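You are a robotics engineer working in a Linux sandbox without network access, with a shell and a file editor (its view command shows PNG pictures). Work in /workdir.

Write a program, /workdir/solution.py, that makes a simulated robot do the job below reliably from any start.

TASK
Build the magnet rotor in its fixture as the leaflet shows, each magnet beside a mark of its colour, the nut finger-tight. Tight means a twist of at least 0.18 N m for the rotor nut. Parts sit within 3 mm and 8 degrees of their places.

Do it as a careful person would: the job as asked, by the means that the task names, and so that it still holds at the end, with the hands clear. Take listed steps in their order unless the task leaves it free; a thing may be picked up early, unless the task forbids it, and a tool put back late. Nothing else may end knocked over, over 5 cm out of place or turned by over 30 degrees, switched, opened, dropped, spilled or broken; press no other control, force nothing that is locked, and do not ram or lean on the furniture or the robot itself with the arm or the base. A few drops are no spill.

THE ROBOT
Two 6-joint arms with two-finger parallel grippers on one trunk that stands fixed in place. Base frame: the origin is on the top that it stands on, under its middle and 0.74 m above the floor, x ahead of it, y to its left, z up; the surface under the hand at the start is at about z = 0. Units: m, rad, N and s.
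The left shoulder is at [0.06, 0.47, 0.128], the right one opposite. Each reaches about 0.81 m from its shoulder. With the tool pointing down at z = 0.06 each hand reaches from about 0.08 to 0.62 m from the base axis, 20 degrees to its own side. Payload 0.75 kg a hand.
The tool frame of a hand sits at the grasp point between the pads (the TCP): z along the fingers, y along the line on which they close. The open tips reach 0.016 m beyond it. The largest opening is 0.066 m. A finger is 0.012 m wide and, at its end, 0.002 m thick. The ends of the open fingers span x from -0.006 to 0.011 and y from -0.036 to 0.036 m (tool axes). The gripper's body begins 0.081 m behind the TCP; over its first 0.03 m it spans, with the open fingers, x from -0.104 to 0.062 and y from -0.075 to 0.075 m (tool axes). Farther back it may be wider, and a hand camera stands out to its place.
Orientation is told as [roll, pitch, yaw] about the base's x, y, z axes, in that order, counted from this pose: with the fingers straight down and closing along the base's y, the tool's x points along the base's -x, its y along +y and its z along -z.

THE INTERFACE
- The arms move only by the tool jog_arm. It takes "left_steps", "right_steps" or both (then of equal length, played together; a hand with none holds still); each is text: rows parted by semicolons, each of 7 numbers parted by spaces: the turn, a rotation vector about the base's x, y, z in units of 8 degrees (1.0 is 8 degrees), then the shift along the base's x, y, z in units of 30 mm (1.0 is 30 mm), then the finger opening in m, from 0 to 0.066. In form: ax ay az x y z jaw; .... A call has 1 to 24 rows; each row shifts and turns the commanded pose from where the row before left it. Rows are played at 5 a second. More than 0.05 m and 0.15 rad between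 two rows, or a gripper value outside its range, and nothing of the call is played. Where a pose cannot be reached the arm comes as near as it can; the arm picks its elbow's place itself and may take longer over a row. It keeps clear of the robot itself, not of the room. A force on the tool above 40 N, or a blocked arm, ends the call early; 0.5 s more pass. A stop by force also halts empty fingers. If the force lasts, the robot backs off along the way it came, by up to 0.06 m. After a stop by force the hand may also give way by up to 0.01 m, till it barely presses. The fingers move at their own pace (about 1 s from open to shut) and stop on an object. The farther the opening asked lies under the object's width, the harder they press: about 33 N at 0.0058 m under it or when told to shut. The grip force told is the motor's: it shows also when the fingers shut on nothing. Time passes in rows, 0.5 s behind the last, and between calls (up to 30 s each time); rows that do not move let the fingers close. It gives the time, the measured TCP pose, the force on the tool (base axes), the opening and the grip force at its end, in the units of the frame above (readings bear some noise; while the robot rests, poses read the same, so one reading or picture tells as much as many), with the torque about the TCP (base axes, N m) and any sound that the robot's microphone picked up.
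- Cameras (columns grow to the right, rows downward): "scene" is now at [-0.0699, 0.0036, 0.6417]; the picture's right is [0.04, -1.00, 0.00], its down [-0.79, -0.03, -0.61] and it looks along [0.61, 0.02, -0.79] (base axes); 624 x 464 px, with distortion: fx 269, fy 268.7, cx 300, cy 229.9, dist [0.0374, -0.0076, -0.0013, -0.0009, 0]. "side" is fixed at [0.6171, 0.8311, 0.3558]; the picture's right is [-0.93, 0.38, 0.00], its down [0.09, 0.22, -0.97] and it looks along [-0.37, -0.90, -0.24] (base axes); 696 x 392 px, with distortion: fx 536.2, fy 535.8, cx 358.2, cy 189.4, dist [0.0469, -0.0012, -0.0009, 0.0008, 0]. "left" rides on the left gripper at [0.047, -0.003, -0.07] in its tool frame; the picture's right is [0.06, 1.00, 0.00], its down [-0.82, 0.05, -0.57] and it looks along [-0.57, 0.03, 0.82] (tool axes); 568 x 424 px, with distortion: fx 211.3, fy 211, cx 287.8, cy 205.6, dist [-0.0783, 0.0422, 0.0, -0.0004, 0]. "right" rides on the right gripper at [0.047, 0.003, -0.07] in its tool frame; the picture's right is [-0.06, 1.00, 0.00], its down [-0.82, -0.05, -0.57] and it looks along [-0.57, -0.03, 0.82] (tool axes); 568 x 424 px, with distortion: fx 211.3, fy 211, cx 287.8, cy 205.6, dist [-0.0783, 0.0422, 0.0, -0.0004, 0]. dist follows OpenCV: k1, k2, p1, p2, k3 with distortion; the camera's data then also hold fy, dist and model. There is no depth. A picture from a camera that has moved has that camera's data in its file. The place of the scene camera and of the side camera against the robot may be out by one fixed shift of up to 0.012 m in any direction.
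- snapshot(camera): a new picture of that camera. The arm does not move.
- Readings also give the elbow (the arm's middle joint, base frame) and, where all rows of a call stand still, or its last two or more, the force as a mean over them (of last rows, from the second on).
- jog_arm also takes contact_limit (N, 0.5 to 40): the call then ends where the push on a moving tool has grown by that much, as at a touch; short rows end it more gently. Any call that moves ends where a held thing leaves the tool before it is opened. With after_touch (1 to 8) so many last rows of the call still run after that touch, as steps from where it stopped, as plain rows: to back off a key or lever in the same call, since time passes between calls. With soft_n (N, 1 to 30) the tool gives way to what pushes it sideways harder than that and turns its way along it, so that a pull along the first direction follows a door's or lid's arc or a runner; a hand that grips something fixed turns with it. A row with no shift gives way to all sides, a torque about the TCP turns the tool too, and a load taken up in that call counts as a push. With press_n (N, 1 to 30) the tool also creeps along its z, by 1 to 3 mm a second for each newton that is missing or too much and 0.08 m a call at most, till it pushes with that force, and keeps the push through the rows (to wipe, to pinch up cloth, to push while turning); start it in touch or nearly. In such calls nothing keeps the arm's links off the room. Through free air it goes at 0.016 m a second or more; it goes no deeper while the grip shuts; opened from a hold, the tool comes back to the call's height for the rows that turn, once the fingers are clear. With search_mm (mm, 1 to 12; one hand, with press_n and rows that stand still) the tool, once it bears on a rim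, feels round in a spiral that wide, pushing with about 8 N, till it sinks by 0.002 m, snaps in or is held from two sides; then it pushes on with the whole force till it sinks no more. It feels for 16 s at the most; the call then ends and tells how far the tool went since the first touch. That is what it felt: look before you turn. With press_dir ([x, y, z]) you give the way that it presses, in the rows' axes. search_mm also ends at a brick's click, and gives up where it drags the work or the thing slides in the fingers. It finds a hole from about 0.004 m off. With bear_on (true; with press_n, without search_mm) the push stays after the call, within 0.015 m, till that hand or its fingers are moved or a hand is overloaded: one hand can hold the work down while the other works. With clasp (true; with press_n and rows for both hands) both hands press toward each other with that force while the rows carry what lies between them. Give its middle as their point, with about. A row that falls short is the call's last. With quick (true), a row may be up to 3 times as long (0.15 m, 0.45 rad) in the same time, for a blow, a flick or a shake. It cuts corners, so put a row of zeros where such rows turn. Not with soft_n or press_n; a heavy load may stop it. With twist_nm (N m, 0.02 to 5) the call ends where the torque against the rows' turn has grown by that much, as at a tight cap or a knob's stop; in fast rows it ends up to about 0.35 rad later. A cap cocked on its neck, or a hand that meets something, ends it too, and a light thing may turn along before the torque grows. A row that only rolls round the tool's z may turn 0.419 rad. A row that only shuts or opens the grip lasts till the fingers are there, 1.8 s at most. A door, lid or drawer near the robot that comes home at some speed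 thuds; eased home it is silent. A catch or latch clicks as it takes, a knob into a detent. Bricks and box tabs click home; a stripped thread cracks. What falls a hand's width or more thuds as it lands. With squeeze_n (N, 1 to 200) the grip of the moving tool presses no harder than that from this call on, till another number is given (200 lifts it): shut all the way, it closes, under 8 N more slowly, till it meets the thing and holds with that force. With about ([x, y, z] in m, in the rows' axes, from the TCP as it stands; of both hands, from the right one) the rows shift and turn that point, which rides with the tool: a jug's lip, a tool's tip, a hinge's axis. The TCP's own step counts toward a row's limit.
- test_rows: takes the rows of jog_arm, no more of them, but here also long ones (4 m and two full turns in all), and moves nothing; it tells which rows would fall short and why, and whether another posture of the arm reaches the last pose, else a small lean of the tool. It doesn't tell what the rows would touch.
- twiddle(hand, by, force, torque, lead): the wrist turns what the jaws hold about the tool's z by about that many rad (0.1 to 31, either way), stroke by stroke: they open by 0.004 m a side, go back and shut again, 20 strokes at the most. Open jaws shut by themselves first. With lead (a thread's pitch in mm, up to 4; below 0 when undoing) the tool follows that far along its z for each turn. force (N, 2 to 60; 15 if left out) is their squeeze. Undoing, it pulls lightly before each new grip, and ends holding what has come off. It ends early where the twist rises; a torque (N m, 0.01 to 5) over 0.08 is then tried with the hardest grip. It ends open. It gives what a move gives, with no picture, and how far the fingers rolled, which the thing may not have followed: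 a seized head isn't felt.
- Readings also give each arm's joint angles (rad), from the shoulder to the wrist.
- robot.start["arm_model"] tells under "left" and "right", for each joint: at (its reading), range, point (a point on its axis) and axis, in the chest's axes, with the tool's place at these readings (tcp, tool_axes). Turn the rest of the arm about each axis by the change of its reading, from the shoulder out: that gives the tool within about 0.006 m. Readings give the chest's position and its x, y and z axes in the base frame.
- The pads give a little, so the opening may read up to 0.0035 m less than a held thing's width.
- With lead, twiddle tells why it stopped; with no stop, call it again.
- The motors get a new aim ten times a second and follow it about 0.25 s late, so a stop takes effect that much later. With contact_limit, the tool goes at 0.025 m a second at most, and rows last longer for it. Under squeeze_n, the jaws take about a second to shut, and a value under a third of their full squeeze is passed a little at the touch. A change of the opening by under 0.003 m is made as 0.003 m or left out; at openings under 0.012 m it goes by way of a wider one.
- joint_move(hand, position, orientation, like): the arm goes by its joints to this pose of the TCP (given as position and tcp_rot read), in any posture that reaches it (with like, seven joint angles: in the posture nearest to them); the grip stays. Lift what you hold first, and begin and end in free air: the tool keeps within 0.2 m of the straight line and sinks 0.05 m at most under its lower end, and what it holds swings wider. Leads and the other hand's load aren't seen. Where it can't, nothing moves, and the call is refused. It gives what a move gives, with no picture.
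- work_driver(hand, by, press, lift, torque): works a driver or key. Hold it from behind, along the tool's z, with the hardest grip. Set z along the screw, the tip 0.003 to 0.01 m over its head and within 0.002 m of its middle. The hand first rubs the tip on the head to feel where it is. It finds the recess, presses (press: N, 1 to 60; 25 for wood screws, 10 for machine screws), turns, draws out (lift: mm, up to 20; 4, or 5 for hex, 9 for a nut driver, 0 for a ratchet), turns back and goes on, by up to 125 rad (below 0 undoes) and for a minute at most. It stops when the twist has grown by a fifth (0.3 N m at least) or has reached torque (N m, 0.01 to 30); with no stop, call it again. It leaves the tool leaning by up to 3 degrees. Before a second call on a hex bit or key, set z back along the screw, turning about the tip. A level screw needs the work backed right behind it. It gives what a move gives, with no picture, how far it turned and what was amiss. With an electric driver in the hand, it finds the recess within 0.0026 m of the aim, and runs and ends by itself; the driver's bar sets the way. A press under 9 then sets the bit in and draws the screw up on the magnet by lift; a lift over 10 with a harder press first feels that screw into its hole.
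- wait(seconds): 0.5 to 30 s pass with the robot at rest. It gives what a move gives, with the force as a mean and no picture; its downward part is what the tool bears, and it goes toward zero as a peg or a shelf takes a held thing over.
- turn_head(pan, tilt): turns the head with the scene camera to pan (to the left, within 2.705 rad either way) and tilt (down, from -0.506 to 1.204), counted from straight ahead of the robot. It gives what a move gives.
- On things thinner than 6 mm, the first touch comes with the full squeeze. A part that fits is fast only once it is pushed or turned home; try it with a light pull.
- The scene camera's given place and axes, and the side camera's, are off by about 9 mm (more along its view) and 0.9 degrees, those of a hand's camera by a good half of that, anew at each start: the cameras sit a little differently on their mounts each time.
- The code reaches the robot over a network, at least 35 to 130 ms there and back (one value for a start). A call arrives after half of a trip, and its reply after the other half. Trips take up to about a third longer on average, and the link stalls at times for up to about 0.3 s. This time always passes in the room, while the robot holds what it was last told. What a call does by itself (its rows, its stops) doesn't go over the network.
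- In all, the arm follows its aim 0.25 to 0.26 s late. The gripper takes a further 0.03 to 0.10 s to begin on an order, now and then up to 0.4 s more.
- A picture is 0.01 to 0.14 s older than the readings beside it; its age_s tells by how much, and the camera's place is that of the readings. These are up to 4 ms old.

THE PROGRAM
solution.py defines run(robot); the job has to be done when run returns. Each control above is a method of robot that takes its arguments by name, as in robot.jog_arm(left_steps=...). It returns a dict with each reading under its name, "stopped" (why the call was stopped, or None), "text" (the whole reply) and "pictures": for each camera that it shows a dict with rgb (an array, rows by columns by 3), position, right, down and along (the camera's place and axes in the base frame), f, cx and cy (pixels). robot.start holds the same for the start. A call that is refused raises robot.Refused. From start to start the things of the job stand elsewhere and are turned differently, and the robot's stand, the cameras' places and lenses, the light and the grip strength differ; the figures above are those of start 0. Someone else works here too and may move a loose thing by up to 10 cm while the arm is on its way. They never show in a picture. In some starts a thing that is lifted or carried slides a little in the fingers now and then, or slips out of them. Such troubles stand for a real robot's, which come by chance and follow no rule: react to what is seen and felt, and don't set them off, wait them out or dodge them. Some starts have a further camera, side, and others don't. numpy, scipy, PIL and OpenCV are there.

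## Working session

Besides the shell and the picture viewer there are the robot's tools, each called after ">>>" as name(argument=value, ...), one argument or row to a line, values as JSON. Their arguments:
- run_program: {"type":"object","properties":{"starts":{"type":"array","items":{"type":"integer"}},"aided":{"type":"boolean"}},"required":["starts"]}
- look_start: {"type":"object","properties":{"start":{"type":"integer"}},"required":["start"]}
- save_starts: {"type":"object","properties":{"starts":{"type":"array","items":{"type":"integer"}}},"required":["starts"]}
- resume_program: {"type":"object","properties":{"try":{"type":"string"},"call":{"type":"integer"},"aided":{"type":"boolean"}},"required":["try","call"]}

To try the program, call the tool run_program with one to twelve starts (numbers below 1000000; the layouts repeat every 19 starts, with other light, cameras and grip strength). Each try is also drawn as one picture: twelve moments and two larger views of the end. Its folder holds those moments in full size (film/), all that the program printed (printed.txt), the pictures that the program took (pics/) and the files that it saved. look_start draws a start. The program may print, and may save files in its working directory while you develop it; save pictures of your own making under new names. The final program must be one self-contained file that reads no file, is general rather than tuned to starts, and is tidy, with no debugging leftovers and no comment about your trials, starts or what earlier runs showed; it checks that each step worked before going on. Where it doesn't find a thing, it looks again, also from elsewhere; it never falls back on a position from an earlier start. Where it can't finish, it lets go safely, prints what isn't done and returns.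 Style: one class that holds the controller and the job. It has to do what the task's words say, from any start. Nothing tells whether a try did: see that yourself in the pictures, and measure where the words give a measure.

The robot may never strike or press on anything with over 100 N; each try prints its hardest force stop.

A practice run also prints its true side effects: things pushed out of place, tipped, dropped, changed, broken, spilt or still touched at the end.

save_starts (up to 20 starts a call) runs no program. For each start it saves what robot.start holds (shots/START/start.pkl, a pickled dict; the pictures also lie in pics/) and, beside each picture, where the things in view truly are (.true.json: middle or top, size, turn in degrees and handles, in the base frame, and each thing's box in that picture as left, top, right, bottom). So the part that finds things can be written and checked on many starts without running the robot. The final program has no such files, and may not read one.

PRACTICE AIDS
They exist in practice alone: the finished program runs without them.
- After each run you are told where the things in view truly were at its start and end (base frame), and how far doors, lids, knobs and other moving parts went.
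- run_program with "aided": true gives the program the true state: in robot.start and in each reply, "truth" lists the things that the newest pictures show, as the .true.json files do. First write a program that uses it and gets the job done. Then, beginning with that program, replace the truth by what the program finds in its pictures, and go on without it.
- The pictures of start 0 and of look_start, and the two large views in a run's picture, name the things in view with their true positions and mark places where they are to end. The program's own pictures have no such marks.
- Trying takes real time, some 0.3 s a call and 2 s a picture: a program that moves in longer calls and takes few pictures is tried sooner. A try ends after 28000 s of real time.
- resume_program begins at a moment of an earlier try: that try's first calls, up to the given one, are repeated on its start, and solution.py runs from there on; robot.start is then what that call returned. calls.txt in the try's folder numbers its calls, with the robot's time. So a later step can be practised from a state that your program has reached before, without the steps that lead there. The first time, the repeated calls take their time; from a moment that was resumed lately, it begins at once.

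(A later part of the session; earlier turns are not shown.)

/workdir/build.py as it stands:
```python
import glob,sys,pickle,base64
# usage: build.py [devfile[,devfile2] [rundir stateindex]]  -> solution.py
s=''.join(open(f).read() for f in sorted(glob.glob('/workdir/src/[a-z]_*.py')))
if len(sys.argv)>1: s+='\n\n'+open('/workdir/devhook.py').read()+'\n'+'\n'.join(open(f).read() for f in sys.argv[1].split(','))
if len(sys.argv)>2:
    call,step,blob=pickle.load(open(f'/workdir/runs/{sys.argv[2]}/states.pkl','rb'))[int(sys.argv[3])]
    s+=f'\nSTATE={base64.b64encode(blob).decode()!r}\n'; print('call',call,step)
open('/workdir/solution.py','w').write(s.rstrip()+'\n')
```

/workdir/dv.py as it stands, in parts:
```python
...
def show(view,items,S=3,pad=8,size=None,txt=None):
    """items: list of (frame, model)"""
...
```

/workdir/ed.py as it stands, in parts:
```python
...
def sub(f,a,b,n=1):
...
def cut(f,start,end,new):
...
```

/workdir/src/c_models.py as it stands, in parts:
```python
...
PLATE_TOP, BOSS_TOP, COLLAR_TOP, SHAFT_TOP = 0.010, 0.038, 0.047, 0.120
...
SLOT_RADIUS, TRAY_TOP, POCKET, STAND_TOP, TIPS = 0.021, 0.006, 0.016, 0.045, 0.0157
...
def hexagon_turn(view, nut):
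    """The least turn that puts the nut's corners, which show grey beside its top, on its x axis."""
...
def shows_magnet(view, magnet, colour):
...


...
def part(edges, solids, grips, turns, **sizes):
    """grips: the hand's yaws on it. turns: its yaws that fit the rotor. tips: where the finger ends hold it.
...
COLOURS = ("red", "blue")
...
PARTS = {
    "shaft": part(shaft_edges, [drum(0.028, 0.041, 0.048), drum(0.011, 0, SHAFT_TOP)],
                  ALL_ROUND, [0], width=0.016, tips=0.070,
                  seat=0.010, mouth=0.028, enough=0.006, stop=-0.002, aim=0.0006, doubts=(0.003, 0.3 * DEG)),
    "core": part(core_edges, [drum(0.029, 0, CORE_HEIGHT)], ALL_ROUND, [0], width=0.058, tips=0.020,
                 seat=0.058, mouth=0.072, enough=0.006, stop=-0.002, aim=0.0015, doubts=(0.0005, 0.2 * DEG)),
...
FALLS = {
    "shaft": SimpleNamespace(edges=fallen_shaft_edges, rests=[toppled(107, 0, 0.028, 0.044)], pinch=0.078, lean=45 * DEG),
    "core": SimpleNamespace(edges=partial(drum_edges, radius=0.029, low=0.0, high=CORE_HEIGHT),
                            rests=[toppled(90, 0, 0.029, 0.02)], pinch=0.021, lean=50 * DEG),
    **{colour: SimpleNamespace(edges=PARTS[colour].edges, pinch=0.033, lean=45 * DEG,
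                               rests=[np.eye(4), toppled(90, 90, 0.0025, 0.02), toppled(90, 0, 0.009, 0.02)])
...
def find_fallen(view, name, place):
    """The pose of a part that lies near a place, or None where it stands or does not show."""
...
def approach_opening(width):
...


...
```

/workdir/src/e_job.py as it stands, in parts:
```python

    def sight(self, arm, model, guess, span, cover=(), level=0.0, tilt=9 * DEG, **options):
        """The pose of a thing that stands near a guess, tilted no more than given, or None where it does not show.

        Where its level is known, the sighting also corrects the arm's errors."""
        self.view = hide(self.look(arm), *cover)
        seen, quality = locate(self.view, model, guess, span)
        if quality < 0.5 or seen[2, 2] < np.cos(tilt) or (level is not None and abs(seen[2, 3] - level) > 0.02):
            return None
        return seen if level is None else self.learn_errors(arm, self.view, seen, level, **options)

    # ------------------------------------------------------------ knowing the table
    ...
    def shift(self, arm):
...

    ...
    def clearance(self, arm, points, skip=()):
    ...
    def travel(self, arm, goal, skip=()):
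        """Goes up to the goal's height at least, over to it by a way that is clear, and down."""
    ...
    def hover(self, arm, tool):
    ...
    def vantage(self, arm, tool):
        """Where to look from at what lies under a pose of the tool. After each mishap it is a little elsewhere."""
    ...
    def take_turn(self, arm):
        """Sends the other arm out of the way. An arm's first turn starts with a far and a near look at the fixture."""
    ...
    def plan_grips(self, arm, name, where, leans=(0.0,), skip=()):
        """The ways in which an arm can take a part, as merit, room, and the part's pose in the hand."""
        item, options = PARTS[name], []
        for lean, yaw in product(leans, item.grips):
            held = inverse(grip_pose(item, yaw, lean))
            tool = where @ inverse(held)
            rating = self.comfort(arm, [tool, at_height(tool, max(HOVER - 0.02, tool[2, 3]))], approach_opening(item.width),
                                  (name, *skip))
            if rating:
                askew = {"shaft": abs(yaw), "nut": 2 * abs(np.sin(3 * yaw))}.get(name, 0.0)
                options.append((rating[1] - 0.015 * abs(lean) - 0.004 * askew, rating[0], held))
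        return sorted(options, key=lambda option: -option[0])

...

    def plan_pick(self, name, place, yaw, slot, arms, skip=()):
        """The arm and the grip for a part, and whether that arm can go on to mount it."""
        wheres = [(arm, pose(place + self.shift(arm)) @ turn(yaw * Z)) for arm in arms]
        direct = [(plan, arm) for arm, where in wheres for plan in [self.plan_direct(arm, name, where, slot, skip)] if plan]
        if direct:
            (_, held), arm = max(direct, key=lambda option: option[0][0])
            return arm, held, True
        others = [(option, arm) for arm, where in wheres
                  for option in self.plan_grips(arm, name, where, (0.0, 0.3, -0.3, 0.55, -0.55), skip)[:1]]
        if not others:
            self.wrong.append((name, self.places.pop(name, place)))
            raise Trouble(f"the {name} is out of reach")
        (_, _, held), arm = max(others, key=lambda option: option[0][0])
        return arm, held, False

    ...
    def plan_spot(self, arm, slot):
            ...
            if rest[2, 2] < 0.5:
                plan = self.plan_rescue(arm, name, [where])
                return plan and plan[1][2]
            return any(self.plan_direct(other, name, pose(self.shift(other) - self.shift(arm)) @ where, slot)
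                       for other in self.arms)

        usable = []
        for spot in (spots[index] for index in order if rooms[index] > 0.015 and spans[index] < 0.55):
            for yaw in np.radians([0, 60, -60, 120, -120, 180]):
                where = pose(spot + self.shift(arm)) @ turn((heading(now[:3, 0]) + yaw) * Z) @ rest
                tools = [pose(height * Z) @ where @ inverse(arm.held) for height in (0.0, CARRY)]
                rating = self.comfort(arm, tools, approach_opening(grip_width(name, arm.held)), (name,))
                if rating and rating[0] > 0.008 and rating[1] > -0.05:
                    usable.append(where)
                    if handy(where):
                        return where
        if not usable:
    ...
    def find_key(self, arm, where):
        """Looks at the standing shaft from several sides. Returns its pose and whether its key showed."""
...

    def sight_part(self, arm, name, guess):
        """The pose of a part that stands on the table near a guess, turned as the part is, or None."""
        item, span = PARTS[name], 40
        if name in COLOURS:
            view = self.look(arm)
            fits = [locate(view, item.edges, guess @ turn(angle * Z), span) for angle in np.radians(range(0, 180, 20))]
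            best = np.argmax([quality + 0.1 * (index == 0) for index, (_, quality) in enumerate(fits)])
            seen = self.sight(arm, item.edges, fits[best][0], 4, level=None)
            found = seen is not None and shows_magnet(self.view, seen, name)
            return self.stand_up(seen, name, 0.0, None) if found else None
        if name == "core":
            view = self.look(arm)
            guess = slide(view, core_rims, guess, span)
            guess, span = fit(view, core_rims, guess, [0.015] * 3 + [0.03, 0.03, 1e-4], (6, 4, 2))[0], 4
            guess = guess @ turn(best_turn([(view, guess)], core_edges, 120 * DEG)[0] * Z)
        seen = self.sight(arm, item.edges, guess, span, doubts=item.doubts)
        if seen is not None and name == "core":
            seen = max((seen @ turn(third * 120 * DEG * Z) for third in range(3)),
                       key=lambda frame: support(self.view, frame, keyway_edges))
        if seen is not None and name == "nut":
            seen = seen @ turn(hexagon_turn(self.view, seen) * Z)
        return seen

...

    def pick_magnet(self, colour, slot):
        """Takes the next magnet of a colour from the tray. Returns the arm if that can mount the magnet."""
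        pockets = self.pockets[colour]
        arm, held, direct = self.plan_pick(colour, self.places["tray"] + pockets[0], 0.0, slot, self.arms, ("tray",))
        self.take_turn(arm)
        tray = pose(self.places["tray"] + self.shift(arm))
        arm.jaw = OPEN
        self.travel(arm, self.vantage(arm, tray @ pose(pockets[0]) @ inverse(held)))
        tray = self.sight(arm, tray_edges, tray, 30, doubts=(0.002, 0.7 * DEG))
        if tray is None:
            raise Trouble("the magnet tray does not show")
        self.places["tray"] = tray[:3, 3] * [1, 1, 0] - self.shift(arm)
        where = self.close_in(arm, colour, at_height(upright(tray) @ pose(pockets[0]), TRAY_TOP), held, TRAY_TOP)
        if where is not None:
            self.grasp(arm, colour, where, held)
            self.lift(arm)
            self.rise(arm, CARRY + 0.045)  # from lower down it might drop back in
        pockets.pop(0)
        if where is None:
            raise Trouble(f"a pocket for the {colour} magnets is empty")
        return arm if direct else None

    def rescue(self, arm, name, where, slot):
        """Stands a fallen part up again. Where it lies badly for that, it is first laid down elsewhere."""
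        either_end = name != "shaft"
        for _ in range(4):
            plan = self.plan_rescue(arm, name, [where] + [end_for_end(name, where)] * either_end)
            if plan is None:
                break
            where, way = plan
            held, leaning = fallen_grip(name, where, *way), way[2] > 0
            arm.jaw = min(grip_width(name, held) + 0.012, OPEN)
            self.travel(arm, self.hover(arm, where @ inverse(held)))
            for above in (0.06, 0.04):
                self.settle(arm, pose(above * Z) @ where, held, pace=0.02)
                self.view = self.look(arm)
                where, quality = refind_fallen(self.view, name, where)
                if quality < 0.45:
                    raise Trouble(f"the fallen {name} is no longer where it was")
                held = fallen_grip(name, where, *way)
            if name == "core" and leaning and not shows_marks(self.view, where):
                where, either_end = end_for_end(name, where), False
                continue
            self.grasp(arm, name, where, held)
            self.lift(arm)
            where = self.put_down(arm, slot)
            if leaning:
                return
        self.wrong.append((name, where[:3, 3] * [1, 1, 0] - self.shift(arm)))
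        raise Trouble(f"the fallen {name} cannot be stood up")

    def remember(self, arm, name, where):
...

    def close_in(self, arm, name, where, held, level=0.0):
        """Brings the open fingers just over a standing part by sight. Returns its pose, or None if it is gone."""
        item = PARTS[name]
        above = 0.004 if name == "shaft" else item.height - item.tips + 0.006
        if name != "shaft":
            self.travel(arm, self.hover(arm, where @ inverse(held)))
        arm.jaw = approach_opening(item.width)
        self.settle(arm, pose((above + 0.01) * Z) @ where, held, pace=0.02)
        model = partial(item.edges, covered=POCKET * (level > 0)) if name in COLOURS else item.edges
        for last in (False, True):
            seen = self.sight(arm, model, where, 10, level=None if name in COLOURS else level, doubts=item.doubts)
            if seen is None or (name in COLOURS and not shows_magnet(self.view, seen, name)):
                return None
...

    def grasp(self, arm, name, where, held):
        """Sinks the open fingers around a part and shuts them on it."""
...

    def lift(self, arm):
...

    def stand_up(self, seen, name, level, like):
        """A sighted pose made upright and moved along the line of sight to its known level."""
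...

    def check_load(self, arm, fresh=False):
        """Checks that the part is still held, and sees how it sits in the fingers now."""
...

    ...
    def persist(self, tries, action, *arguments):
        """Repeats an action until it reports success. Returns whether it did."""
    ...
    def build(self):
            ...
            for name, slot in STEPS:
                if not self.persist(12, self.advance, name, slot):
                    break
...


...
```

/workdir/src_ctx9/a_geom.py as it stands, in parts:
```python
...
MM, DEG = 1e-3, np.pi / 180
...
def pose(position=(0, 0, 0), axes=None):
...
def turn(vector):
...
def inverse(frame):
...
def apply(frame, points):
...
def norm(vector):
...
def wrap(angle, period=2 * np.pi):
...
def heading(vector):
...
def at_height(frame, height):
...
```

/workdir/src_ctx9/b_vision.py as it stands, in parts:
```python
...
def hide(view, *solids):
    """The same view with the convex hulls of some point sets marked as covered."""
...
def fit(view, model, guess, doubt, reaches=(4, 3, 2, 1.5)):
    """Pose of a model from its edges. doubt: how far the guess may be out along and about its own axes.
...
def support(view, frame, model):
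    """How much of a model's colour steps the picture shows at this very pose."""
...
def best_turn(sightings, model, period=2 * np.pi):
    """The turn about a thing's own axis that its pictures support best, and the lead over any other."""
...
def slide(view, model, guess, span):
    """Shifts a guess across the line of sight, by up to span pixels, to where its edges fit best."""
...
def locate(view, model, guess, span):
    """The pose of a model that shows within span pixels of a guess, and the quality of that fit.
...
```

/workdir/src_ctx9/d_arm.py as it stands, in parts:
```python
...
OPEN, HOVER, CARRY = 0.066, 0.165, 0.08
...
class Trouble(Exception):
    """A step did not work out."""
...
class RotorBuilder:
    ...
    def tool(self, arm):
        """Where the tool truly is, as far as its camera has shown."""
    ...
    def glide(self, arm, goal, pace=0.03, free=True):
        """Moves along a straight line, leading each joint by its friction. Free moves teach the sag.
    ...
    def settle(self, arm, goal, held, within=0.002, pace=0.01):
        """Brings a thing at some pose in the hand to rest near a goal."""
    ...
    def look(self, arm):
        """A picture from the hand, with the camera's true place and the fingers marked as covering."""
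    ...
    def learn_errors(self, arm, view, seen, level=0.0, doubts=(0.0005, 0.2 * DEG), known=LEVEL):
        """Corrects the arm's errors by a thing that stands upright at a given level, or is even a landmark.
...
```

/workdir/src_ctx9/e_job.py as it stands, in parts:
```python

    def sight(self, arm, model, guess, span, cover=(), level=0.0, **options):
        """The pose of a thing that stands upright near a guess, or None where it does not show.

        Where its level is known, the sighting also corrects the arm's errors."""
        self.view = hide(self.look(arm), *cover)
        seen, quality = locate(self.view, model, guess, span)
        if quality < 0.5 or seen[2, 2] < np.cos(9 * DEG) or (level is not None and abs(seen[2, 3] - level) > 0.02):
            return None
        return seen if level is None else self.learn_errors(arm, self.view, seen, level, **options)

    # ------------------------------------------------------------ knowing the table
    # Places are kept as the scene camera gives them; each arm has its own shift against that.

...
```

```bash
cd /workdir && cat src/c_models.py
```

```text
# ---------------------------------------------------------------- the things of the job
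# Each has its origin in the middle of its foot. Keys and keyways point along -x.

PLATE_TOP, BOSS_TOP, COLLAR_TOP, SHAFT_TOP = 0.010, 0.038, 0.047, 0.120
CORE_HEIGHT, RING_HEIGHT, NUT_HEIGHT = 0.040, 0.009, 0.011
MAGNET = np.array([0.018, 0.005, 0.040])
LEAFLET_LEAN = 29 * DEG
SLOT_RADIUS, TRAY_TOP, POCKET, STAND_TOP, TIPS = 0.021, 0.006, 0.016, 0.045, 0.0157


def plate_edges(eye, half_x, half_y, rim):
    sides = []
    for k, (out, along) in enumerate([(half_x, half_y), (half_y, half_x)] * 2):
        height = 0.001 if eye @ bearing(k * np.pi / 2) > out else rim
        side = line((out, -along, height), (out, along, height), 18, TO_TABLE, 0.08)
        sides.append(moved(turn(k * np.pi / 2 * Z), side))
    return np.vstack(sides)


def base_edges(eye):
    return np.vstack([plate_edges(eye, 0.05, 0.06, 0.0086),
                      oblong(-0.0429, -0.033, 0.0279, PLATE_TOP, (3, 16), FROM_YELLOW)])


def fixture_edges(eye):
    top = BOSS_TOP - 0.0003
    flat = line((0.022, -0.0125, top), (0.022, 0.0125, top), 8, TO_DARK)
    return np.vstack([base_edges(eye), arc(0.00713, top, 16, TO_BRIGHT, -2.4, 2.4),
                      oblong(-0.0217, -0.0118, 0.0017, top, (4, 1), FROM_YELLOW, 0.25)]
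                     + [moved(turn(k * np.pi / 3 * Z), flat) for k in range(6)])


def rim_edges(eye, radius, height, step=FROM_BRASS):
    """The upper rim of a brass disc, but for the stretch where its side shows."""
    skip = np.arccos(min(radius / max(norm(eye[:2]), 1e-6), 1.0))
    return arc(radius, height, 44, step, heading(eye) + skip, heading(eye) + 2 * np.pi - skip)


def pilot_edges(eye):
    near = heading(eye)
    return np.vstack([arc(0.00454, SHAFT_TOP, 14, ANY), arc(0.00605, 0.1185, 8, ANY, near - 1.2, near + 1.2),
                      flanks(eye, 0.00605, 0.110, 0.118, 4, ANY)])


def shaft_edges(eye):
    near, rim = heading(eye), rim_edges(eye, 0.028, COLLAR_TOP)
    return np.vstack([rim[rim[:, :3] @ bearing(near) > -0.026], pilot_edges(eye),
                      arc(0.0278, COLLAR_TOP, 8, ANY, near - 0.7, near + 0.7),
                      flanks(eye, 0.00705, 0.096, 0.107, 5, ANY)])


def held_shaft_edges(eye):
    """From close by the ends of the thread show as well, between a body and a pilot that mirror what is near."""
    near = heading(eye)
    return np.vstack([shaft_edges(eye), arc(0.007, 0.1102, 10, (1.0, -0.9, 0.0), near - 0.5, near + 0.5),
                      arc(0.007, 0.0918, 6, (0.3, 0.3, -0.8), near - 0.45, near + 0.45)])


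def key_turn(sightings):
    """The turn of the shaft at which pictures show the dark end of its key, and whether they do show it.

    If not, the turn is that of the side which they face least."""
    angles = np.arange(0, 360, 2) * DEG
    heights = np.array([[79.5, 81, 82.5], [71.5, 73, 74.5], [86.5, 87.5, 88.5]]) * MM
    points = -0.008 * np.c_[np.cos(angles), np.sin(angles), 0 * angles] + heights[..., None, None] * Z
    darkness, facing, nearness = np.zeros((3, len(angles)))
    for view, shaft in sightings:
        aside = wrap(angles - heading(-apply(inverse(shaft), view.pose[:3, 3])))
        end, below, above = np.log(sample(view.image, project(view, apply(shaft, points)))[..., 0] + 10).mean(1)
        weight = np.maximum(1 - np.abs(aside) / (55 * DEG), 0)
        darkness += weight * (0.4 * below + 0.6 * above - end)
        facing += weight
        nearness += np.cos(aside)
    darkness = darkness / (facing + 0.15)
    darkness = sum(np.roll(darkness, step) * (9 - abs(step)) for step in range(-8, 9)) / 81
    best = darkness.argmax()
    shown = darkness[best] > 0.13 and facing[best] > 0.35
    return angles[best if shown else nearness.argmin()], shown


def slot_colour(slot):
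    return "red" if slot % 2 else "blue"


def core_rims(eye):
    return np.vstack([arc(0.029, CORE_HEIGHT, 48, ANY), arc(0.0083, CORE_HEIGHT, 16, TO_BRIGHT),
                      arc(0.0186, CORE_HEIGHT, 24, TO_DARK), arc(0.0243, CORE_HEIGHT, 24, TO_BRIGHT)])


def core_edges(eye, filled=()):
    parts = [arc(0.029, CORE_HEIGHT, 48, ANY), arc(0.00815, CORE_HEIGHT, 16, TO_BRIGHT, -2.4, 2.4)]
    for slot in range(6):
        mark = oblong(0.0126, 0.0169, 0.0046, CORE_HEIGHT, (2, 3), FROM_COLOUR[slot_colour(slot)], 0.25)
        mouth = oblong(0.0182, 0.0238, 0.0093, CORE_HEIGHT, (3, 7), TO_BRIGHT)
        parts.append(moved(turn(slot * np.pi / 3 * Z), mark if slot in filled else np.vstack([mark, mouth])))
    return np.vstack(parts)


def keyway_edges(eye):
    return np.vstack([line((-0.0082, y, CORE_HEIGHT), (-0.0109, y, CORE_HEIGHT), 4, TO_BRIGHT if y > 0 else TO_DARK)
                      for y in (0.0027, -0.0027)]
                     + [line((-0.0109, 0.0027, CORE_HEIGHT), (-0.0109, -0.0027, CORE_HEIGHT), 6, TO_BRIGHT),
                        arc(0.00815, CORE_HEIGHT, 6, TO_DARK, np.pi - 0.25, np.pi + 0.25)])


def ring_edges(eye, step=FROM_BRASS):
    near = heading(eye)
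    return np.vstack([rim_edges(eye, 0.028, RING_HEIGHT, step), arc(0.0084, RING_HEIGHT, 16, ANY),
                      arc(0.0278, RING_HEIGHT, 8, ANY, near - 0.7, near + 0.7)])


def nut_edges(eye):
    far = heading(-eye)
    return np.vstack([arc(0.01144, NUT_HEIGHT, 36, ANY), arc(0.00844, NUT_HEIGHT, 12, ANY, far - 1.9, far + 1.9),
                      arc(0.00703, 0.0095, 24, ANY), arc(0.00703, 0.0016, 8, ANY, far - 0.8, far + 0.8)])


def hexagon_turn(view, nut):
    """The least turn that puts the nut's corners, which show grey beside its top, on its x axis."""
    rings = np.array([arc(radius, 0.0104, 72, ANY)[:, :3] for radius in (0.0124, 0.0128)])
    pixels = project(view, apply(nut, rings))
    red, green, blue = np.moveaxis(np.log(sample(view.image, pixels) + 10), -1, 0)
    grey, seen = red + blue - 2 * green + 0.15 * green, in_sight(view, pixels)
    return np.angle(np.sum(seen * (grey - np.median(grey)) * np.exp(6j * np.arctan2(rings[..., 1], rings[..., 0])))) / 6


def magnet_edges(eye, colour, covered=0.0):
    """The outline of a magnet with rounded edges, above the height to which a pocket covers it."""
    rounding, middle = 0.0007, MAGNET * Z / 2
    inner, sides = MAGNET / 2 - rounding, [np.zeros((0, 9))]
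    for along, size in zip(np.eye(3), MAGNET):
        for signs in ((1, 1), (1, -1), (-1, 1), (-1, -1)):
            quadrant = signs[0] * np.roll(along, 1) + signs[1] * np.roll(along, 2)
            for way in (along, -along):
                normal = np.cross(way, eye - middle - quadrant * inner)
                if (normal * quadrant >= 0).all():
                    spot = middle + quadrant * inner + rounding * normal / norm(normal)
                    sides.append(line(spot - way * inner, spot + way * inner, 5 + int(size / 0.004),
                                      FROM_COLOUR[colour], 0.08))
    edges = np.vstack(sides)
    return edges[edges[:, 2] >= covered]


def drum_edges(eye, radius, low, high, step=TO_TABLE):
    """The outline of a cylinder, seen from any side."""
    near, spread = heading(eye), np.arccos(min(radius / max(norm(eye[:2]), 1e-6), 1.0))
    edges = [flanks(eye, radius, low, high, int((high - low) / 0.003), step)] * bool(spread)
    for height, outward in ((low, -1), (high, 1)):
        side = np.sign(eye[2] - height)
        first, last = (spread, 2 * np.pi - spread) if side == outward else (-spread, spread)
        edges.append(arc(radius, height, int(radius * (last - first) / 0.003), side * np.array(step), near + first, near + last))
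    return np.vstack(edges)


def fallen_shaft_edges(eye):
    stem = np.vstack([drum_edges(eye, 0.007, 0, 0.028, ANY), drum_edges(eye, 0.006, 0.110, SHAFT_TOP, ANY),
                      flanks(eye, 0.008, 0.03, 0.092, 18, ANY), flanks(eye, 0.007, 0.093, 0.109, 5, ANY)])
    share = (0.044 - stem[:, 2:3]) / (eye[2] - stem[:, 2:3])
    covered = (np.abs(share[:, 0] - 0.5) < 0.5) & (norm(stem[:, :2] + share * (eye[:2] - stem[:, :2])) < 0.03)
    return np.vstack([drum_edges(eye, 0.028, 0.041, COLLAR_TOP, (-0.6, 0.1, 0.6)), stem[~covered]])


def tint(rgb, colour):
    """How strongly pixels have a magnet's colour: above 0.3 on magnets, below 0.2 on all else but the marks."""
    red, green, blue = np.moveaxis(np.log(rgb + 10), -1, 0)
    glaring = rgb[..., 2] > 245
    return red - np.maximum(green, blue) if colour == "red" else blue - np.maximum(green * ~glaring, red)


def slid_magnet(view, magnet, colour):
    """Where a magnet has slid and swivelled to between the fingers, and how well the picture bears that out.

    The hand's camera sees it edge on: its foot, then a bright side, then a dull top."""
    eye = apply(inverse(magnet), view.pose[:3, 3])
    near = np.sign(eye[0])

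    def angle(x, z):
        return np.arctan2(near * (eye[0] - x), eye[2] - z)

    def shows(step):
        return np.tanh(3 * maximum_filter1d(step, 11))

    x, z = (np.interp(np.arange(0, 3, 0.005), range(4), way) * MM
            for way in (near * np.array([32, 9, 9, -28]), [0, 0, 40, 40]))
    steps = np.arange(angle(x[0], z[0]), angle(x[-1], z[-1]), 0.001)
    x, z = (np.interp(steps, angle(x, z), way) for way in (x, z))
    path = np.array([np.c_[x, np.full(len(x), y), z] for y in (-MM, 0, MM)])
    rgb = sample(view.image, project(view, apply(magnet, path))).mean(0)
    strength, light = tint(rgb, colour), np.log(rgb.max(1) + 10)
    no_side, no_top = np.cumsum(strength < np.array([[0.15], [-0.02]]), 1) / 20
    gain, dimming = np.roll(strength, -6) - np.roll(strength, 6), np.roll(light, 6) - np.roll(light, -6)

    shift, drop, tilt = np.meshgrid(np.arange(-5, 5.1, 0.5) * MM, np.arange(-9, 9.1, 0.5) * MM, np.arange(-30, 31) * DEG)
    corners = [(shift + across * np.cos(tilt) + up * np.sin(tilt), 0.035 - drop + up * np.cos(tilt) - across * np.sin(tilt))
               for across, up in MM * np.array([(8.7 * near, -34.7), (8.7 * near, 4.7), (-8.7 * near, 4.7)])]
    foot, crease, end = (np.clip((angle(*corner) - steps[0]) * 1000, 9, len(steps) - 9).astype(int) for corner in corners)
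    foot = np.minimum(foot, crease)
    scores = (shows(gain)[foot - 7] + shows(dimming)[crease + 6] + shows(-gain)[end - 4]
              - np.abs(no_side[crease - 4] - no_side[foot + 4]) - np.abs(no_top[end - 8] - no_top[crease]))
    change = norm(np.stack([shift / 0.002, drop / 0.005, tilt / 0.3], -1))
    best = np.unravel_index((scores - 0.25 * change).argmax(), scores.shape)
    return magnet @ pose([shift[best], 0, 0.035 - drop[best]]) @ turn(tilt[best] * Y) @ pose(-0.035 * Z), scores[best] / 3


def magnet_height(view, seat, colour):
    """How far a magnet stands out of its slot, or None where the slot shows no such magnet."""
    heights = np.arange(0, 0.05, 0.002)
    ends = MM * np.array([[(end + x, y, 40) for x in (-1, 0, 1) for y in (-1, 0, 1)] for end in (-6, 6)])
    rgb = sample(view.image, project(view, apply(seat, ends + heights[:, None, None, None] * Z)))
    shown = tint(np.median(rgb, 2), colour).min(1) > 0.22
    return heights[shown.argmin()] - 0.008 if shown[0] else None


def shows_magnet(view, magnet, colour):
    pixels = project(view, apply(magnet, MM * np.array([[(x, 0, z) for x in (-5, 0, 5) for z in (26, 31, 36)]])))
    return np.median(tint(sample(view.image, pixels), colour)) > 0.22


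def coloured_area(view, magnet, colour):
    """By how many pixels those of a magnet's colour outnumber the others within its outline."""
    hull = cv2.convexHull(np.round(16 * project(view, apply(magnet, PARTS[colour].solids[0]))).astype(np.int32))
    inside = cv2.fillConvexPoly(np.zeros(view.image.shape[:2], np.uint8), hull, 1, shift=4)
    return np.sign(tint(view.image[inside > 0], colour) - 0.15).sum()


def shows_marks(view, core):
    """Whether the face that is taken for the core's top bears the coloured marks."""
    rgb = sample(view.image, project(view, apply(core, arc(0.0147, CORE_HEIGHT, 60, ANY)[None, :, :3])))
    return np.mean(np.maximum(tint(rgb, "red"), tint(rgb, "blue")) > 0.15) > 0.15


def slid_part(view, tool, held, name):
    """Where a round part has slid and swivelled to between the fingers, and the quality of that fit."""
    item, flat = PARTS[name], name in ("ring", "nut")
    edges = {"ring": partial(ring_edges, step=ANY), "shaft": held_shaft_edges}.get(name, item.edges)
    pinch = pose(apply(held, (item.tips + 0.005) * Z) * [1, 0, 1]) @ turn(np.arctan2(held[0, 2], held[2, 2]) * Y)
    inside = pose(-(item.tips + 0.005) * Z) @ turn(heading((inverse(pinch) @ held)[:3, 0]) * Z)
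    doubt = [0.004, 0.0001, 0.004, 0.002 if flat else 0.005, 0.05, 0.05 if name == "core" else 0.002]

    def model(eye):
        return moved(inside, edges(apply(inverse(inside), eye)))

    def rated(guess, reaches):
        seen, quality = fit(view, model, guess, doubt, reaches)
        askew, beside = (inverse(tool) @ seen)[1, 2:]
        return seen @ inside, quality * (abs(beside) < 0.0025 and abs(askew) < 3 * DEG)

    best = rated(tool @ pinch, (5, 3, 2, 1.5))
    lead = best[1] + 0.05
    drops = [0.0] if flat else np.arange(0, 0.033, 0.004)
    slips = product(drops, np.radians([0, 3, -3, 7, -7, 11, -11, 15, -15, 20, -20, 26, -26]))
    for drop, tilt in sorted(slips, key=lambda slip: slip[0] + 0.1 * abs(slip[1])) * int(best[1] < 0.78):
        guess = tool @ pose((0.01 + drop) * Z) @ turn(tilt * Y) @ pose(-0.01 * Z) @ pinch
        seen, quality = rated(slide(view, model, guess, 25), (8, 5, 3, 2, 1.5))
        merit = quality - 0.2 * norm(seen[:3, 2] - (tool @ held)[:3, 2])
        if merit > lead:
            best, lead = (seen, quality), merit
        if lead > 0.85:
            break
    return best


def fit_on_shaft(view, rotor, name):
    """The pose of a round part at whatever height it sits on the rotor's axis, or None where it does not show."""
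    item, keyed = PARTS[name], name in ("shaft", "core")
    if name != "shaft":
        view = hide(view, apply(rotor, drum(0.006, 0.126, 0.13)))
    doubt = [0.0005, 0.0005, 0.002] + ([0.025, 0.025, 0.04] if keyed else [0.01] * 3)
    seen, quality = max((fit(view, item.edges, rotor @ pose(height * Z), doubt, (6,) * keyed + (3, 2, 1.5))
                         for height in item.seat + np.arange(0, item.mouth + 0.002, 0.002)), key=lambda result: result[1])

    def face(*radii):
        points = np.array([arc(radius, item.height, 36, ANY)[:, :3] for radius in radii])
        return sample(view.image, project(view, apply(seen, points)))

    if name == "nut":
        red, _, blue = np.log(face(0.01)[0].T + 10)
        steel = np.percentile(red - blue, 75) < 0.19
        return seen @ turn(hexagon_turn(view, seen) * Z) if quality > 0.36 and steel else None
    if name == "ring" and np.mean(tint(face(0.014, 0.018, 0.022), "blue") > 0.22) > 0.03:
        return None
    return seen if quality > (0.6 if name == "core" else 0.45) else None


def tray_edges(eye):
    return plate_edges(eye, 0.0475, 0.066, 0.005)


def rotor_edges(eye, built, spared=()):
    """The fixture and the round outlines of the parts that are built in, as far as these or others do not hide them."""
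    edges = fixture_edges(eye)
    if "shaft" in built:
        edges = np.vstack([edges, moved(pose(PLATE_TOP * Z), pilot_edges(eye))])
    if "ring" in built:
        edges = np.vstack([edges, rim_edges(eye, 0.028, PARTS["ring"].seat + RING_HEIGHT)])
    elif "core" in built:
        edges = np.vstack([edges, arc(0.029, PARTS["core"].seat + CORE_HEIGHT, 48, ANY)])
    for name in {*built, *spared} - set(COLOURS):
        for solid in PARTS[name].solids:
            for height in PARTS[name].seat + np.linspace(solid[0, 2], solid[-1, 2], 5):
                share = (height - edges[:, 2:3]) / (eye[2] - edges[:, 2:3])
                crossing = norm(edges[:, :2] + share * (eye[:2] - edges[:, :2]))
                edges = edges[(share[:, 0] < 0.03) | (crossing > norm(solid[0, :2]) + 0.001) | (edges[:, 2] > 0.104)]
    return edges


def finger_edges(opening):
    """Outline of the finger ends, in the tool's frame, as the hand's camera sees it."""
    sides = []
    for side in (1, -1):
        corners = MM * np.array([[12.8, 10.4, -5], [8.75, 1.5, 15.6], [8.75, -0.2, 15.6],
                                 [-1.3, -0.2, 15.7], [-14.4, 3.5, -20]])
        corners = (corners + opening / 2 * Y) * [1, side, 1]
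        for first, count in ((0, 14), (2, 8), (3, 14)):
            sides.append(line(*corners[first:first + 2][::side], count, TO_BRIGHT))
    return np.vstack(sides)


def finger_solids(opening):
    """Corner points of the two fingers, in the tool's frame."""
    layers = [(-1.3, 8.8, 0, 2, 15.7), (-8, 12.5, 1.7, 10.4, -5), (-22, 18, 5, 22, -50)]
    corners = MM * np.array([(x, y, z) for *xs, inner, outer, z in layers for x in xs for y in (inner, outer)])
    return [(corners + opening / 2 * Y) * [1, side, 1] for side in (1, -1)]


def drum(radius, low, high):
    return np.vstack([arc(radius, height, 16, ANY)[:, :3] for height in (low, high)])


def slab(x0, x1, half, height):
    xs, ys = np.linspace(x0, x1, 2 + int((x1 - x0) / 0.015)), np.linspace(-half, half, 2 + int(half / 0.0075))
    return np.array([(x, y, height) for x in xs for y in ys])


def block_points(x, y, half_x, half_y, rounding, top):
    return np.vstack([drum(rounding, 0.0, top) + (x + i * half_x, y + j * half_y, 0) for i, j in product((-1, 1), (-1, 1))])


def hand_points(opening):
    """Points on the outside of a hand, in the tool's frame."""
    fingers = [(15.7, -2, 9, 2), (5, -7, 11, 6), (-5, -12, 13, 11), (-28, -17, 17, 17), (-50, -22, 22, 22)]
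    body = [(-62, -30, 30, 80), (-62, 30, 68, 28), (-78, -110, -30, 34), (-111, -110, 68, 45), (-170, -55, 55, 50)]
    return np.vstack([slab(x0 * MM, x1 * MM, opening / 2 + out * MM, z * MM) for z, x0, x1, out in fingers]
                     + [slab(x0 * MM, x1 * MM, half * MM, z * MM) for z, x0, x1, half in body])


def part(edges, solids, grips, turns, **sizes):
    """grips: the hand's yaws on it. turns: its yaws that fit the rotor. tips: where the finger ends hold it.
    seat: height of its foot in the rotor. mouth, enough, stop: how far over the seat it starts to fit, may be
    let go, and is let go at the latest. aim: how closely it must meet the mouth. doubts: how well a picture tells
    its height and tilt."""
    return SimpleNamespace(edges=edges, solids=solids, height=max(solid[:, 2].max() for solid in solids),
                           radius=max(norm(solid[:, :2]).max() for solid in solids),
                           grips=np.array(grips) * DEG, turns=np.array(turns) * DEG, **sizes)


COLOURS = ("red", "blue")
ALL_ROUND = range(-160, 181, 20)
PARTS = {
    "shaft": part(shaft_edges, [drum(0.028, 0.041, 0.048), drum(0.011, 0, SHAFT_TOP)],
                  ALL_ROUND, [0], width=0.016, tips=0.070,
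                  seat=0.010, mouth=0.028, enough=0.006, stop=-0.002, aim=0.0006, doubts=(0.003, 0.3 * DEG)),
    "core": part(core_edges, [drum(0.029, 0, CORE_HEIGHT)], ALL_ROUND, [0], width=0.058, tips=0.020,
                 seat=0.058, mouth=0.072, enough=0.006, stop=-0.002, aim=0.0015, doubts=(0.0005, 0.2 * DEG)),
    "ring": part(ring_edges, [drum(0.028, 0, RING_HEIGHT)], ALL_ROUND, ALL_ROUND, width=0.056, tips=0.002,
                 seat=0.098, mouth=0.032, enough=0.008, stop=-0.002, aim=0.0015, doubts=(0.003, 1.5 * DEG)),
    "nut": part(nut_edges, [drum(0.014, 0, NUT_HEIGHT)], range(-165, 181, 15), ALL_ROUND, width=0.024, tips=0.002,
                seat=0.107, mouth=0.023, enough=0.015, stop=0.008, aim=0.001, doubts=(0.005, 4 * DEG)),
    **{colour: part(partial(magnet_edges, colour=colour),
                    [np.array(list(product((-0.5, 0.5), (-0.5, 0.5), (0, 1)))) * MAGNET], [0, 180], [0, 180],
                    width=0.005, tips=0.031, seat=0.058, mouth=0.040, enough=0.0285, stop=0.024,
                    aim=0.0006, doubts=(0.01, 4 * DEG)) for colour in COLOURS},
}
HOME = 0.0052  # how far over its seat a picture may put a part that is home
TIGHT = 0.28  # N m as read, which includes the wrist's own friction
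KEY_PLAY = 5 * DEG  # to either side, as the wrist reads it
STEPS = ([("shaft", None), ("core", None)] + [(slot_colour(slot), slot) for slot in (1, 3, 5, 0, 2, 4)]
         + [("ring", None), ("nut", None)])


def toppled(tilt, roll, height, middle):
    """How a part may lie: with its top toward +x, and a point of its axis at some height over the origin."""
    return pose(height * Z) @ turn(tilt * DEG * Y) @ turn(roll * DEG * Z) @ pose(-middle * Z)


# For parts that can fall over: their outline, how they may come to rest, and where along its axis and with which
# lean a hand takes one, so that the opposite lean stands it up.
FALLS = {
    "shaft": SimpleNamespace(edges=fallen_shaft_edges, rests=[toppled(107, 0, 0.028, 0.044)], pinch=0.078, lean=45 * DEG),
    "core": SimpleNamespace(edges=partial(drum_edges, radius=0.029, low=0.0, high=CORE_HEIGHT),
                            rests=[toppled(90, 0, 0.029, 0.02)], pinch=0.021, lean=50 * DEG),
    **{colour: SimpleNamespace(edges=PARTS[colour].edges, pinch=0.033, lean=45 * DEG,
                               rests=[np.eye(4), toppled(90, 90, 0.0025, 0.02), toppled(90, 0, 0.009, 0.02)])
       for colour in COLOURS},
}


def find_fallen(view, name, place):
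    """The pose of a part that lies near a place, or None where it stands or does not show."""
    fall, angles = FALLS[name], np.radians(range(0, 360, 10) if name == "shaft" else range(0, 180, 15))
    fits = [locate(view, fall.edges, pose(place) @ turn(angle * Z) @ rest, 45) for rest, angle in product(fall.rests, angles)]
    if name in COLOURS:
        fits = [(seen, coloured_area(view, seen, name)) for seen, quality in fits if quality > 0.6]
    seen, quality = max(fits, key=lambda result: result[1], default=(None, 0.0))
    return seen if quality > (0.48 if name == "shaft" else 0.6) and seen[2, 2] < 0.7 else None


def refind_fallen(view, name, guess):
    """A lying part's pose and its quality. A magnet is too small to show its slope, and is taken to lie level."""
    seen, quality = locate(view, FALLS[name].edges, guess, 25)
    if name in COLOURS:
        middle, up = pose(apply(seen, MAGNET * Z / 2)), max(*seen[:3, :2].T, *-seen[:3, :2].T, key=Z.dot)
        level = middle @ swing(up, Z) @ inverse(middle) @ seen
        seen = fit(view, FALLS[name].edges, level, [0.005] * 3 + [0.006] * 3, (3, 2, 1.5))[0]
    return seen, quality


def end_for_end(name, where):
    return where @ pose(PARTS[name].height * Z) @ turn(np.pi * X)


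def fallen_grip(name, where, along, yaw, lean):
    """The pose in the hand of a lying part that is pinched somewhere along its axis, the fingers just off the table."""
    tool = tool_pose(apply(where, along * Z), heading(-where[:3, 2]) + yaw, lean) @ pose([-0.004, 0, -0.01])
    floor = apply(where, np.vstack(PARTS[name].solids))[:, 2].min()
    return inverse(pose(max(floor + 0.0005 - apply(tool, hand_points(0.0))[:, 2].min(), 0.0) * Z) @ tool) @ where


def resting(name, held):
    """How a held part is set down: upright, unless it was taken lying and from above."""
    if held[2, 2] < -0.3:
        return np.eye(4)
    lying = pose(axes=DOWN) @ held
    points = apply(lying, np.vstack(PARTS[name].solids))
    return pose(-np.r_[points[:, :2].mean(0), points[:, 2].min()]) @ lying


def grip_width(name, held):
    return MAGNET[np.abs(held[1, :3]).argmax()] if name in COLOURS else PARTS[name].width


def tray_pockets(colour):
    return [np.array([0.026 if colour == "blue" else -0.026, y, TRAY_TOP]) for y in (0.044, 0.0, -0.044)]


def in_slot(slot):
    """A magnet's pose in the core."""
    return np.eye(4) if slot is None else turn(slot * np.pi / 3 * Z) @ pose(SLOT_RADIUS * X) @ turn(np.pi / 2 * Z)


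def approach_opening(width):
    return min(width + 0.018, OPEN)


def release_opening(width):
    """Beside a magnet in the core there is little room for the fingers."""
    return min(width + (0.006 if width < 0.01 else 0.018), OPEN)


def grip_pose(item, yaw, lean):
    """The tool's pose on a part, with the middle of the finger ends near the part's axis."""
    return tool_pose((item.tips + 0.005 * abs(np.sin(lean))) * Z, yaw, lean) @ pose([-0.002, 0, -TIPS])
```

```bash
cd /workdir && cp -r src src_ctx10 && cat ed.py && cat > /tmp/e.py <<'EOF'
from ed import *
sub(J,'''    def sight(self, arm, model, guess, span, cover=(), level=0.0, tilt=9 * DEG, **options):
        """The pose of a thing that stands near a guess, tilted no more than given, or None where it does not show.

        Where its level is known, the sighting also corrects the arm's errors."""
        self.view = hide(self.look(arm), *cover)
        seen, quality = locate(self.view, model, guess, span)
        if quality < 0.5 or seen[2, 2] < np.cos(tilt) or (level is not None and abs(seen[2, 3] - level) > 0.02):
            return None
        return seen if level is None else self.learn_errors(arm, self.view, seen, level, **options)
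''','''    def sight(self, arm, model, guess, span, cover=(), level=0.0, **options):
        """The pose of a thing that stands near a guess, or None where it does not show.

        Where it is known to stand upright at some level, the sighting also corrects the arm's errors."""
        self.view = hide(self.look(arm), *cover)
        seen, quality = locate(self.view, model, guess, span)
        if level is None:
            return seen if quality > 0.5 and seen[2, 2] > np.cos(25 * DEG) else None
        if quality < 0.5 or seen[2, 2] < np.cos(9 * DEG) or abs(seen[2, 3] - level) > 0.02:
            return None
        return self.learn_errors(arm, self.view, seen, level, **options)
''')
sub(J,'''                options.append((rating[1] - 0.015 * abs(lean) - 0.004 * askew, rating[0], held))''',
'''                options.append((rating[1] - 0.015 * abs(lean) - 0.004 * askew - 0.1 * abs(tool[2, 1]), rating[0], held))''')
sub(J,'''    def plan_pick(self, name, place, yaw, slot, arms, skip=()):
        """The arm and the grip for a part, and whether that arm can go on to mount it."""
        wheres = [(arm, pose(place + self.shift(arm)) @ turn(yaw * Z)) for arm in arms]''',
'''    def plan_pick(self, name, frame, slot, arms, skip=()):
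        """The arm and the grip for a part at some pose, and whether that arm can go on to mount it."""
        wheres = [(arm, pose(self.shift(arm)) @ frame) for arm in arms]''')
sub(J,'''self.places.pop(name, place)))''','''self.places.pop(name, frame[:3, 3])))''')
sub(J,'''            for yaw in np.radians([0, 60, -60, 120, -120, 180]):''','''            for yaw in np.radians(sorted(range(-150, 181, 30), key=abs)):''')
cut(J,'    def sight_part(self','    def pick_magnet(self','''    def sight_part(self, arm, name, guess, level):
        """The pose of a part that stands on the table near a guess, turned as the part is, or None."""
        item, span = PARTS[name], 40
        if name in COLOURS:
            view = self.look(arm)
            fits = [locate(view, item.edges, guess @ turn(angle * Z), span) for angle in np.radians(range(0, 180, 20))]
            guess, span = fits[np.argmax([quality + 0.1 * (index == 0) for index, (_, quality) in enumerate(fits)])][0], 4
        if name == "core":
            view = self.look(arm)
            guess = slide(view, core_rims, guess, span)
            guess, span = fit(view, core_rims, guess, [0.015] * 3 + [0.03, 0.03, 1e-4], (6, 4, 2))[0], 4
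            guess = guess @ turn(best_turn([(view, guess)], core_edges, 120 * DEG)[0] * Z)
        seen = self.sight_standing(arm, name, guess, span, level)
        if seen is not None and name == "core":
            seen = max((seen @ turn(third * 120 * DEG * Z) for third in range(3)),
                       key=lambda frame: support(self.view, frame, keyway_edges))
        return seen

    def sight_standing(self, arm, name, guess, span, level):
        """A loose part's pose near a guess, or None. At a known level it is made upright and moved along the line
        of sight to that level."""
        item, magnet = PARTS[name], name in COLOURS
        model = partial(item.edges, covered=POCKET) if magnet and level else item.edges
        seen = self.sight(arm, model, guess, span, level=None if magnet else level, doubts=item.doubts)
        if seen is None or (magnet and not shows_magnet(self.view, seen, name)):
            return None
        if name == "nut":
            seen = seen @ turn(hexagon_turn(self.view, seen) * Z)
        if level is None:
            return seen
        top = apply(seen, (COLLAR_TOP if name == "shaft" else item.height) * Z)
        ray, rise = top - self.view.pose[:3, 3], top[2] - seen[2, 3]
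        if name not in ("core", "shaft"):
            top = top + ray * (level + rise - top[2]) / ray[2]
        return pose(top - rise * Z) @ turn(heading((guess if name in ("shaft", "ring") else seen)[:3, 0]) * Z)

    def level_under(self, arm, name, where):
        """The height at which a loose part stands, or None where a fall may have left it propped on something."""
        room = self.clearance(arm, at_height(where, 0.003)[None, :3, 3], (name,)) - PARTS[name].radius
        return None if self.mishaps and room < 0.012 and name in ("core", "ring", "nut") else 0.0

    def pick_loose(self, name, slot):
        """Takes a part from the table, or only stands it up. Returns the arm if that can mount the part."""
        for _ in range(3):
            place, yaw = self.places[name], self.yaws.get(name, 0.0)
            arm, held, _ = self.plan_pick(name, pose(place) @ turn(yaw * Z), slot, self.arms)
            self.take_turn(arm)
            guess = pose(place + self.shift(arm)) @ turn(yaw * Z)
            arm.jaw, level = OPEN, self.level_under(arm, name, guess)
            self.wrong.append((name, self.places.pop(name)))  # until it shows there
            self.travel(arm, self.vantage(arm, guess @ inverse(held)))
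            where, fallen = self.sight_part(arm, name, guess, level), None
            if name in COLOURS or (name in FALLS and where is None):
                fallen = find_fallen(self.view, name, guess[:3, 3])
            if where is None and fallen is None:
                raise Trouble(f"the {name} is not where it seemed to be")
            self.wrong.pop()
            if fallen is not None:
                self.rescue(arm, name, fallen, slot)
                return None
            self.remember(arm, name, where)
            if norm(self.places[name] - place) < 0.025 and (slot is None or abs(wrap(self.yaws[name] - yaw, np.pi)) < 0.3):
                break
        where, sure = self.find_key(arm, where) if name == "shaft" else (where, True)
        _, held, direct = self.plan_pick(name, pose(-self.shift(arm)) @ where, slot, [arm])
        del self.places[name]
        where = self.close_in(arm, name, where, held, level)
        if where is None:
            raise Trouble(f"the {name} is no longer where it was")
        self.grasp(arm, name, where, held)
        self.lift(arm)
        return arm if direct and sure else None

''')
sub(J,'''self.plan_pick(colour, self.places["tray"] + pockets[0], 0.0, slot, self.arms, ("tray",))''','''self.plan_pick(colour, pose(self.places["tray"] + pockets[0]), slot, self.arms, ("tray",))''')
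cut(J,'    def close_in(self','    def grasp(self','''    def close_in(self, arm, name, where, held, level):
        """Brings the open fingers just over a standing part by sight. Returns its pose, or None if it is gone."""
        item = PARTS[name]
        above = 0.004 if name == "shaft" else item.height - item.tips + 0.006
        if name != "shaft":
            self.travel(arm, self.hover(arm, where @ inverse(held)))
        arm.jaw = approach_opening(item.width)
        self.settle(arm, pose((above + 0.01) * Z) @ where, held, pace=0.02)
        where = self.sight_standing(arm, name, where, 10, level)
        if where is None:
            return None
        self.glide(arm, pose(above * Z) @ where @ inverse(held), pace=0.003)
        return self.sight_standing(arm, name, where, 10, level)

''')
cut(J,'    def stand_up(self','    def check_load(self','')
sub(J,'if quality < 0.45:\n                    raise Trouble(f"the fallen','if quality < 0.4:\n                    raise Trouble(f"the fallen')
sub(J,'self.persist(12, self.advance','self.persist(16, self.advance')
EOF
python /tmp/e.py; python build.py; python lint.py; grep -n "stand_up\|upright(" src/*.py
```

```text
M,S,D,J,H='src/c_models.py','src/c_search.py','src/d_arm.py','src/e_job.py','devhook.py'
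B='src/b_vision.py'
def sub(f,a,b,n=1):
    s=open(f).read(); assert s.count(a)>=1,(f,a); assert n==0 or s.count(a)==n,(f,a,s.count(a)); open(f,'w').write(s.replace(a,b))
def cut(f,start,end,new):
    s=open(f).read(); i=s.index(start); j=s.index(end,i) if end else len(s); open(f,'w').write(s[:i]+new+s[j:])
unused local smooth in slide
unused local corners in oblong
unused local flat in fixture_edges
unused local end in magnet_height
unused local corners in finger_solids
unused local ys in slab
unused local pivot in nudge
unused local sight in calibrate_camera
unused local view in survey
unused local aside in travel
unused local middle in plan_spot
unused local radius in plan_spot
unused local item in sight_part
unused globals ['magnet_edges', 'run']
unknown attrs set() unused {'__init__', 'build'}
src/a_geom.py:69:def upright(frame):
src/d_arm.py:256:        expected = upright(pose(seen[:3, 3] * [1, 1, 0], seen[:3, :3])) if known == LEVEL else self.fixture_pose(arm)
src/e_job.py:427:        where = self.close_in(arm, colour, at_height(upright(tray) @ pose(pockets[0]), TRAY_TOP), held, TRAY_TOP)
src/e_job.py:542:        self.remember(arm, arm.load, upright(where))
src/e_job.py:690:        self.settle(arm, pose(0.025 * Z) @ upright(where), held)
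src/e_job.py:692:        self.grasp(arm, name, upright(where), held)
```

```bash
cd /workdir && cat > /tmp/e.py <<'EOF'
from ed import *
sub(J,'''        item, span = PARTS[name], 40
        if name in COLOURS:
            view = self.look(arm)
            fits = [locate(view, item.edges, guess''','''        span = 40
        if name in COLOURS:
            view = self.look(arm)
            fits = [locate(view, PARTS[name].edges, guess''')
EOF
python /tmp/e.py; cat build.py; cat sr.sh sm.sh; grep -n "=====\|!!!!!\|DROP\|TRUTH" runs/049_start77/log.txt | head -40
```

```text
import glob,sys,pickle,base64
# usage: build.py [devfile[,devfile2] [rundir stateindex]]  -> solution.py
s=''.join(open(f).read() for f in sorted(glob.glob('/workdir/src/[a-z]_*.py')))
if len(sys.argv)>1: s+='\n\n'+open('/workdir/devhook.py').read()+'\n'+'\n'.join(open(f).read() for f in sys.argv[1].split(','))
if len(sys.argv)>2:
    call,step,blob=pickle.load(open(f'/workdir/runs/{sys.argv[2]}/states.pkl','rb'))[int(sys.argv[3])]
    s+=f'\nSTATE={base64.b64encode(blob).decode()!r}\n'; print('call',call,step)
open('/workdir/solution.py','w').write(s.rstrip()+'\n')
for d in runs/$1_*$2; do echo "## $d"; grep -E 'DROP|TRUTH|!!!!!|find_fallen.*z|Error|grasp|near #' $d/log.txt | grep -v "test drop" | sed 's/'"'"'fp2'"'"', //; s/'"'"'adv2'"'"', //; s/'"'"'advance'"'"', //; s/, '"'"'g'"'"'//g; s/; the commanded pose is now the measured one//; s/ (the readings are from after the stop)//; s/, .glide., .play.//; s/ was stopped: stopped in//; s/ ([a-z]* hand)//; s/ j\[.*//; s/(\[[0-9, -]*, 26\], -90.0, 0),* *//g; s/near \(#[0-9]* q[0-9.]*\).*floor/\1 floor/; s/   TRUTH //; s/^[0-9]* //' | tr -d "'" | tr -s ' ' | tr '\n' ';' | sed 's/; DROP/\n DROP/g' | cut -c1-${3:-900}; echo; tail -1 $d/printed.txt; done
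for d in runs/$1_*; do echo "## $d $(grep -c . $d/calls.txt) calls"; grep -E '^=====|^!!!!!|^[0-9]+ put_down|Error|^[0-9]+ sight_fitted' $d/log.txt | sed 's/===== //; s/ None//; s/^[0-9]* sight_fitted [a-z]* //; s/^[0-9]* put_down.*/put_down/; s/'"'"'fp2'"'"', '"'"'advance'"'"', //; s/, '"'"'g'"'"'//g; s/; the commanded pose is now the measured one//; s/ (the readings are from after the stop)//; s/, .glide., .play.//; s/ was stopped: stopped in//; s/ ([a-z]* hand)//' | tr -d "'" | tr '\n' ';' | sed 's/;h / h/g' | cut -c1-1500; echo; done
3:===== shaft None [0]
28:   DROP shaft [172. 164.  54.]
29:   TRUTH dropped [([175, 164, 60], -155.0, 0)]
30:!!!!! test drop ['fp2', 'advance', 'mount', 'tr2']
31:===== shaft None [1]
67:===== shaft None [2]
70:===== core None [3]
80:   DROP core [ 38. 158. 122.]
82:   TRUTH dropped [([99, 187, 24], 175.0, 8)]
83:!!!!! test drop ['fp2', 'advance', 'mount', 'tr2']
84:===== core None [4]
93:!!!!! the core is no longer where it was ['fp2', 'advance', 'fetch', 'pick_loose']
94:===== core None [5]
103:!!!!! the core is no longer where it was ['fp2', 'advance', 'fetch', 'pick_loose']
104:===== core None [6]
113:!!!!! the core is no longer where it was ['fp2', 'advance', 'fetch', 'pick_loose']
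114:===== core None [7]
123:!!!!! the core is no longer where it was ['fp2', 'advance', 'fetch', 'pick_loose']
124:===== core None [8]
134:!!!!! the core is no longer where it was ['fp2', 'advance', 'fetch', 'pick_loose']
135:===== core None [9]
144:!!!!! the core is no longer where it was ['fp2', 'advance', 'fetch', 'pick_loose']
145:===== core None [10]
154:!!!!! the core is no longer where it was ['fp2', 'advance', 'fetch', 'pick_loose']
155:===== core None [11]
164:!!!!! the core is no longer where it was ['fp2', 'advance', 'fetch', 'pick_loose']
165:===== core None [12]
174:!!!!! the core is no longer where it was ['fp2', 'advance', 'fetch', 'pick_loose']
175:===== core None [13]
184:!!!!! the core is no longer where it was ['fp2', 'advance', 'fetch', 'pick_loose']
185:===== core None [14]
194:!!!!! the core is no longer where it was ['fp2', 'advance', 'fetch', 'pick_loose']
```

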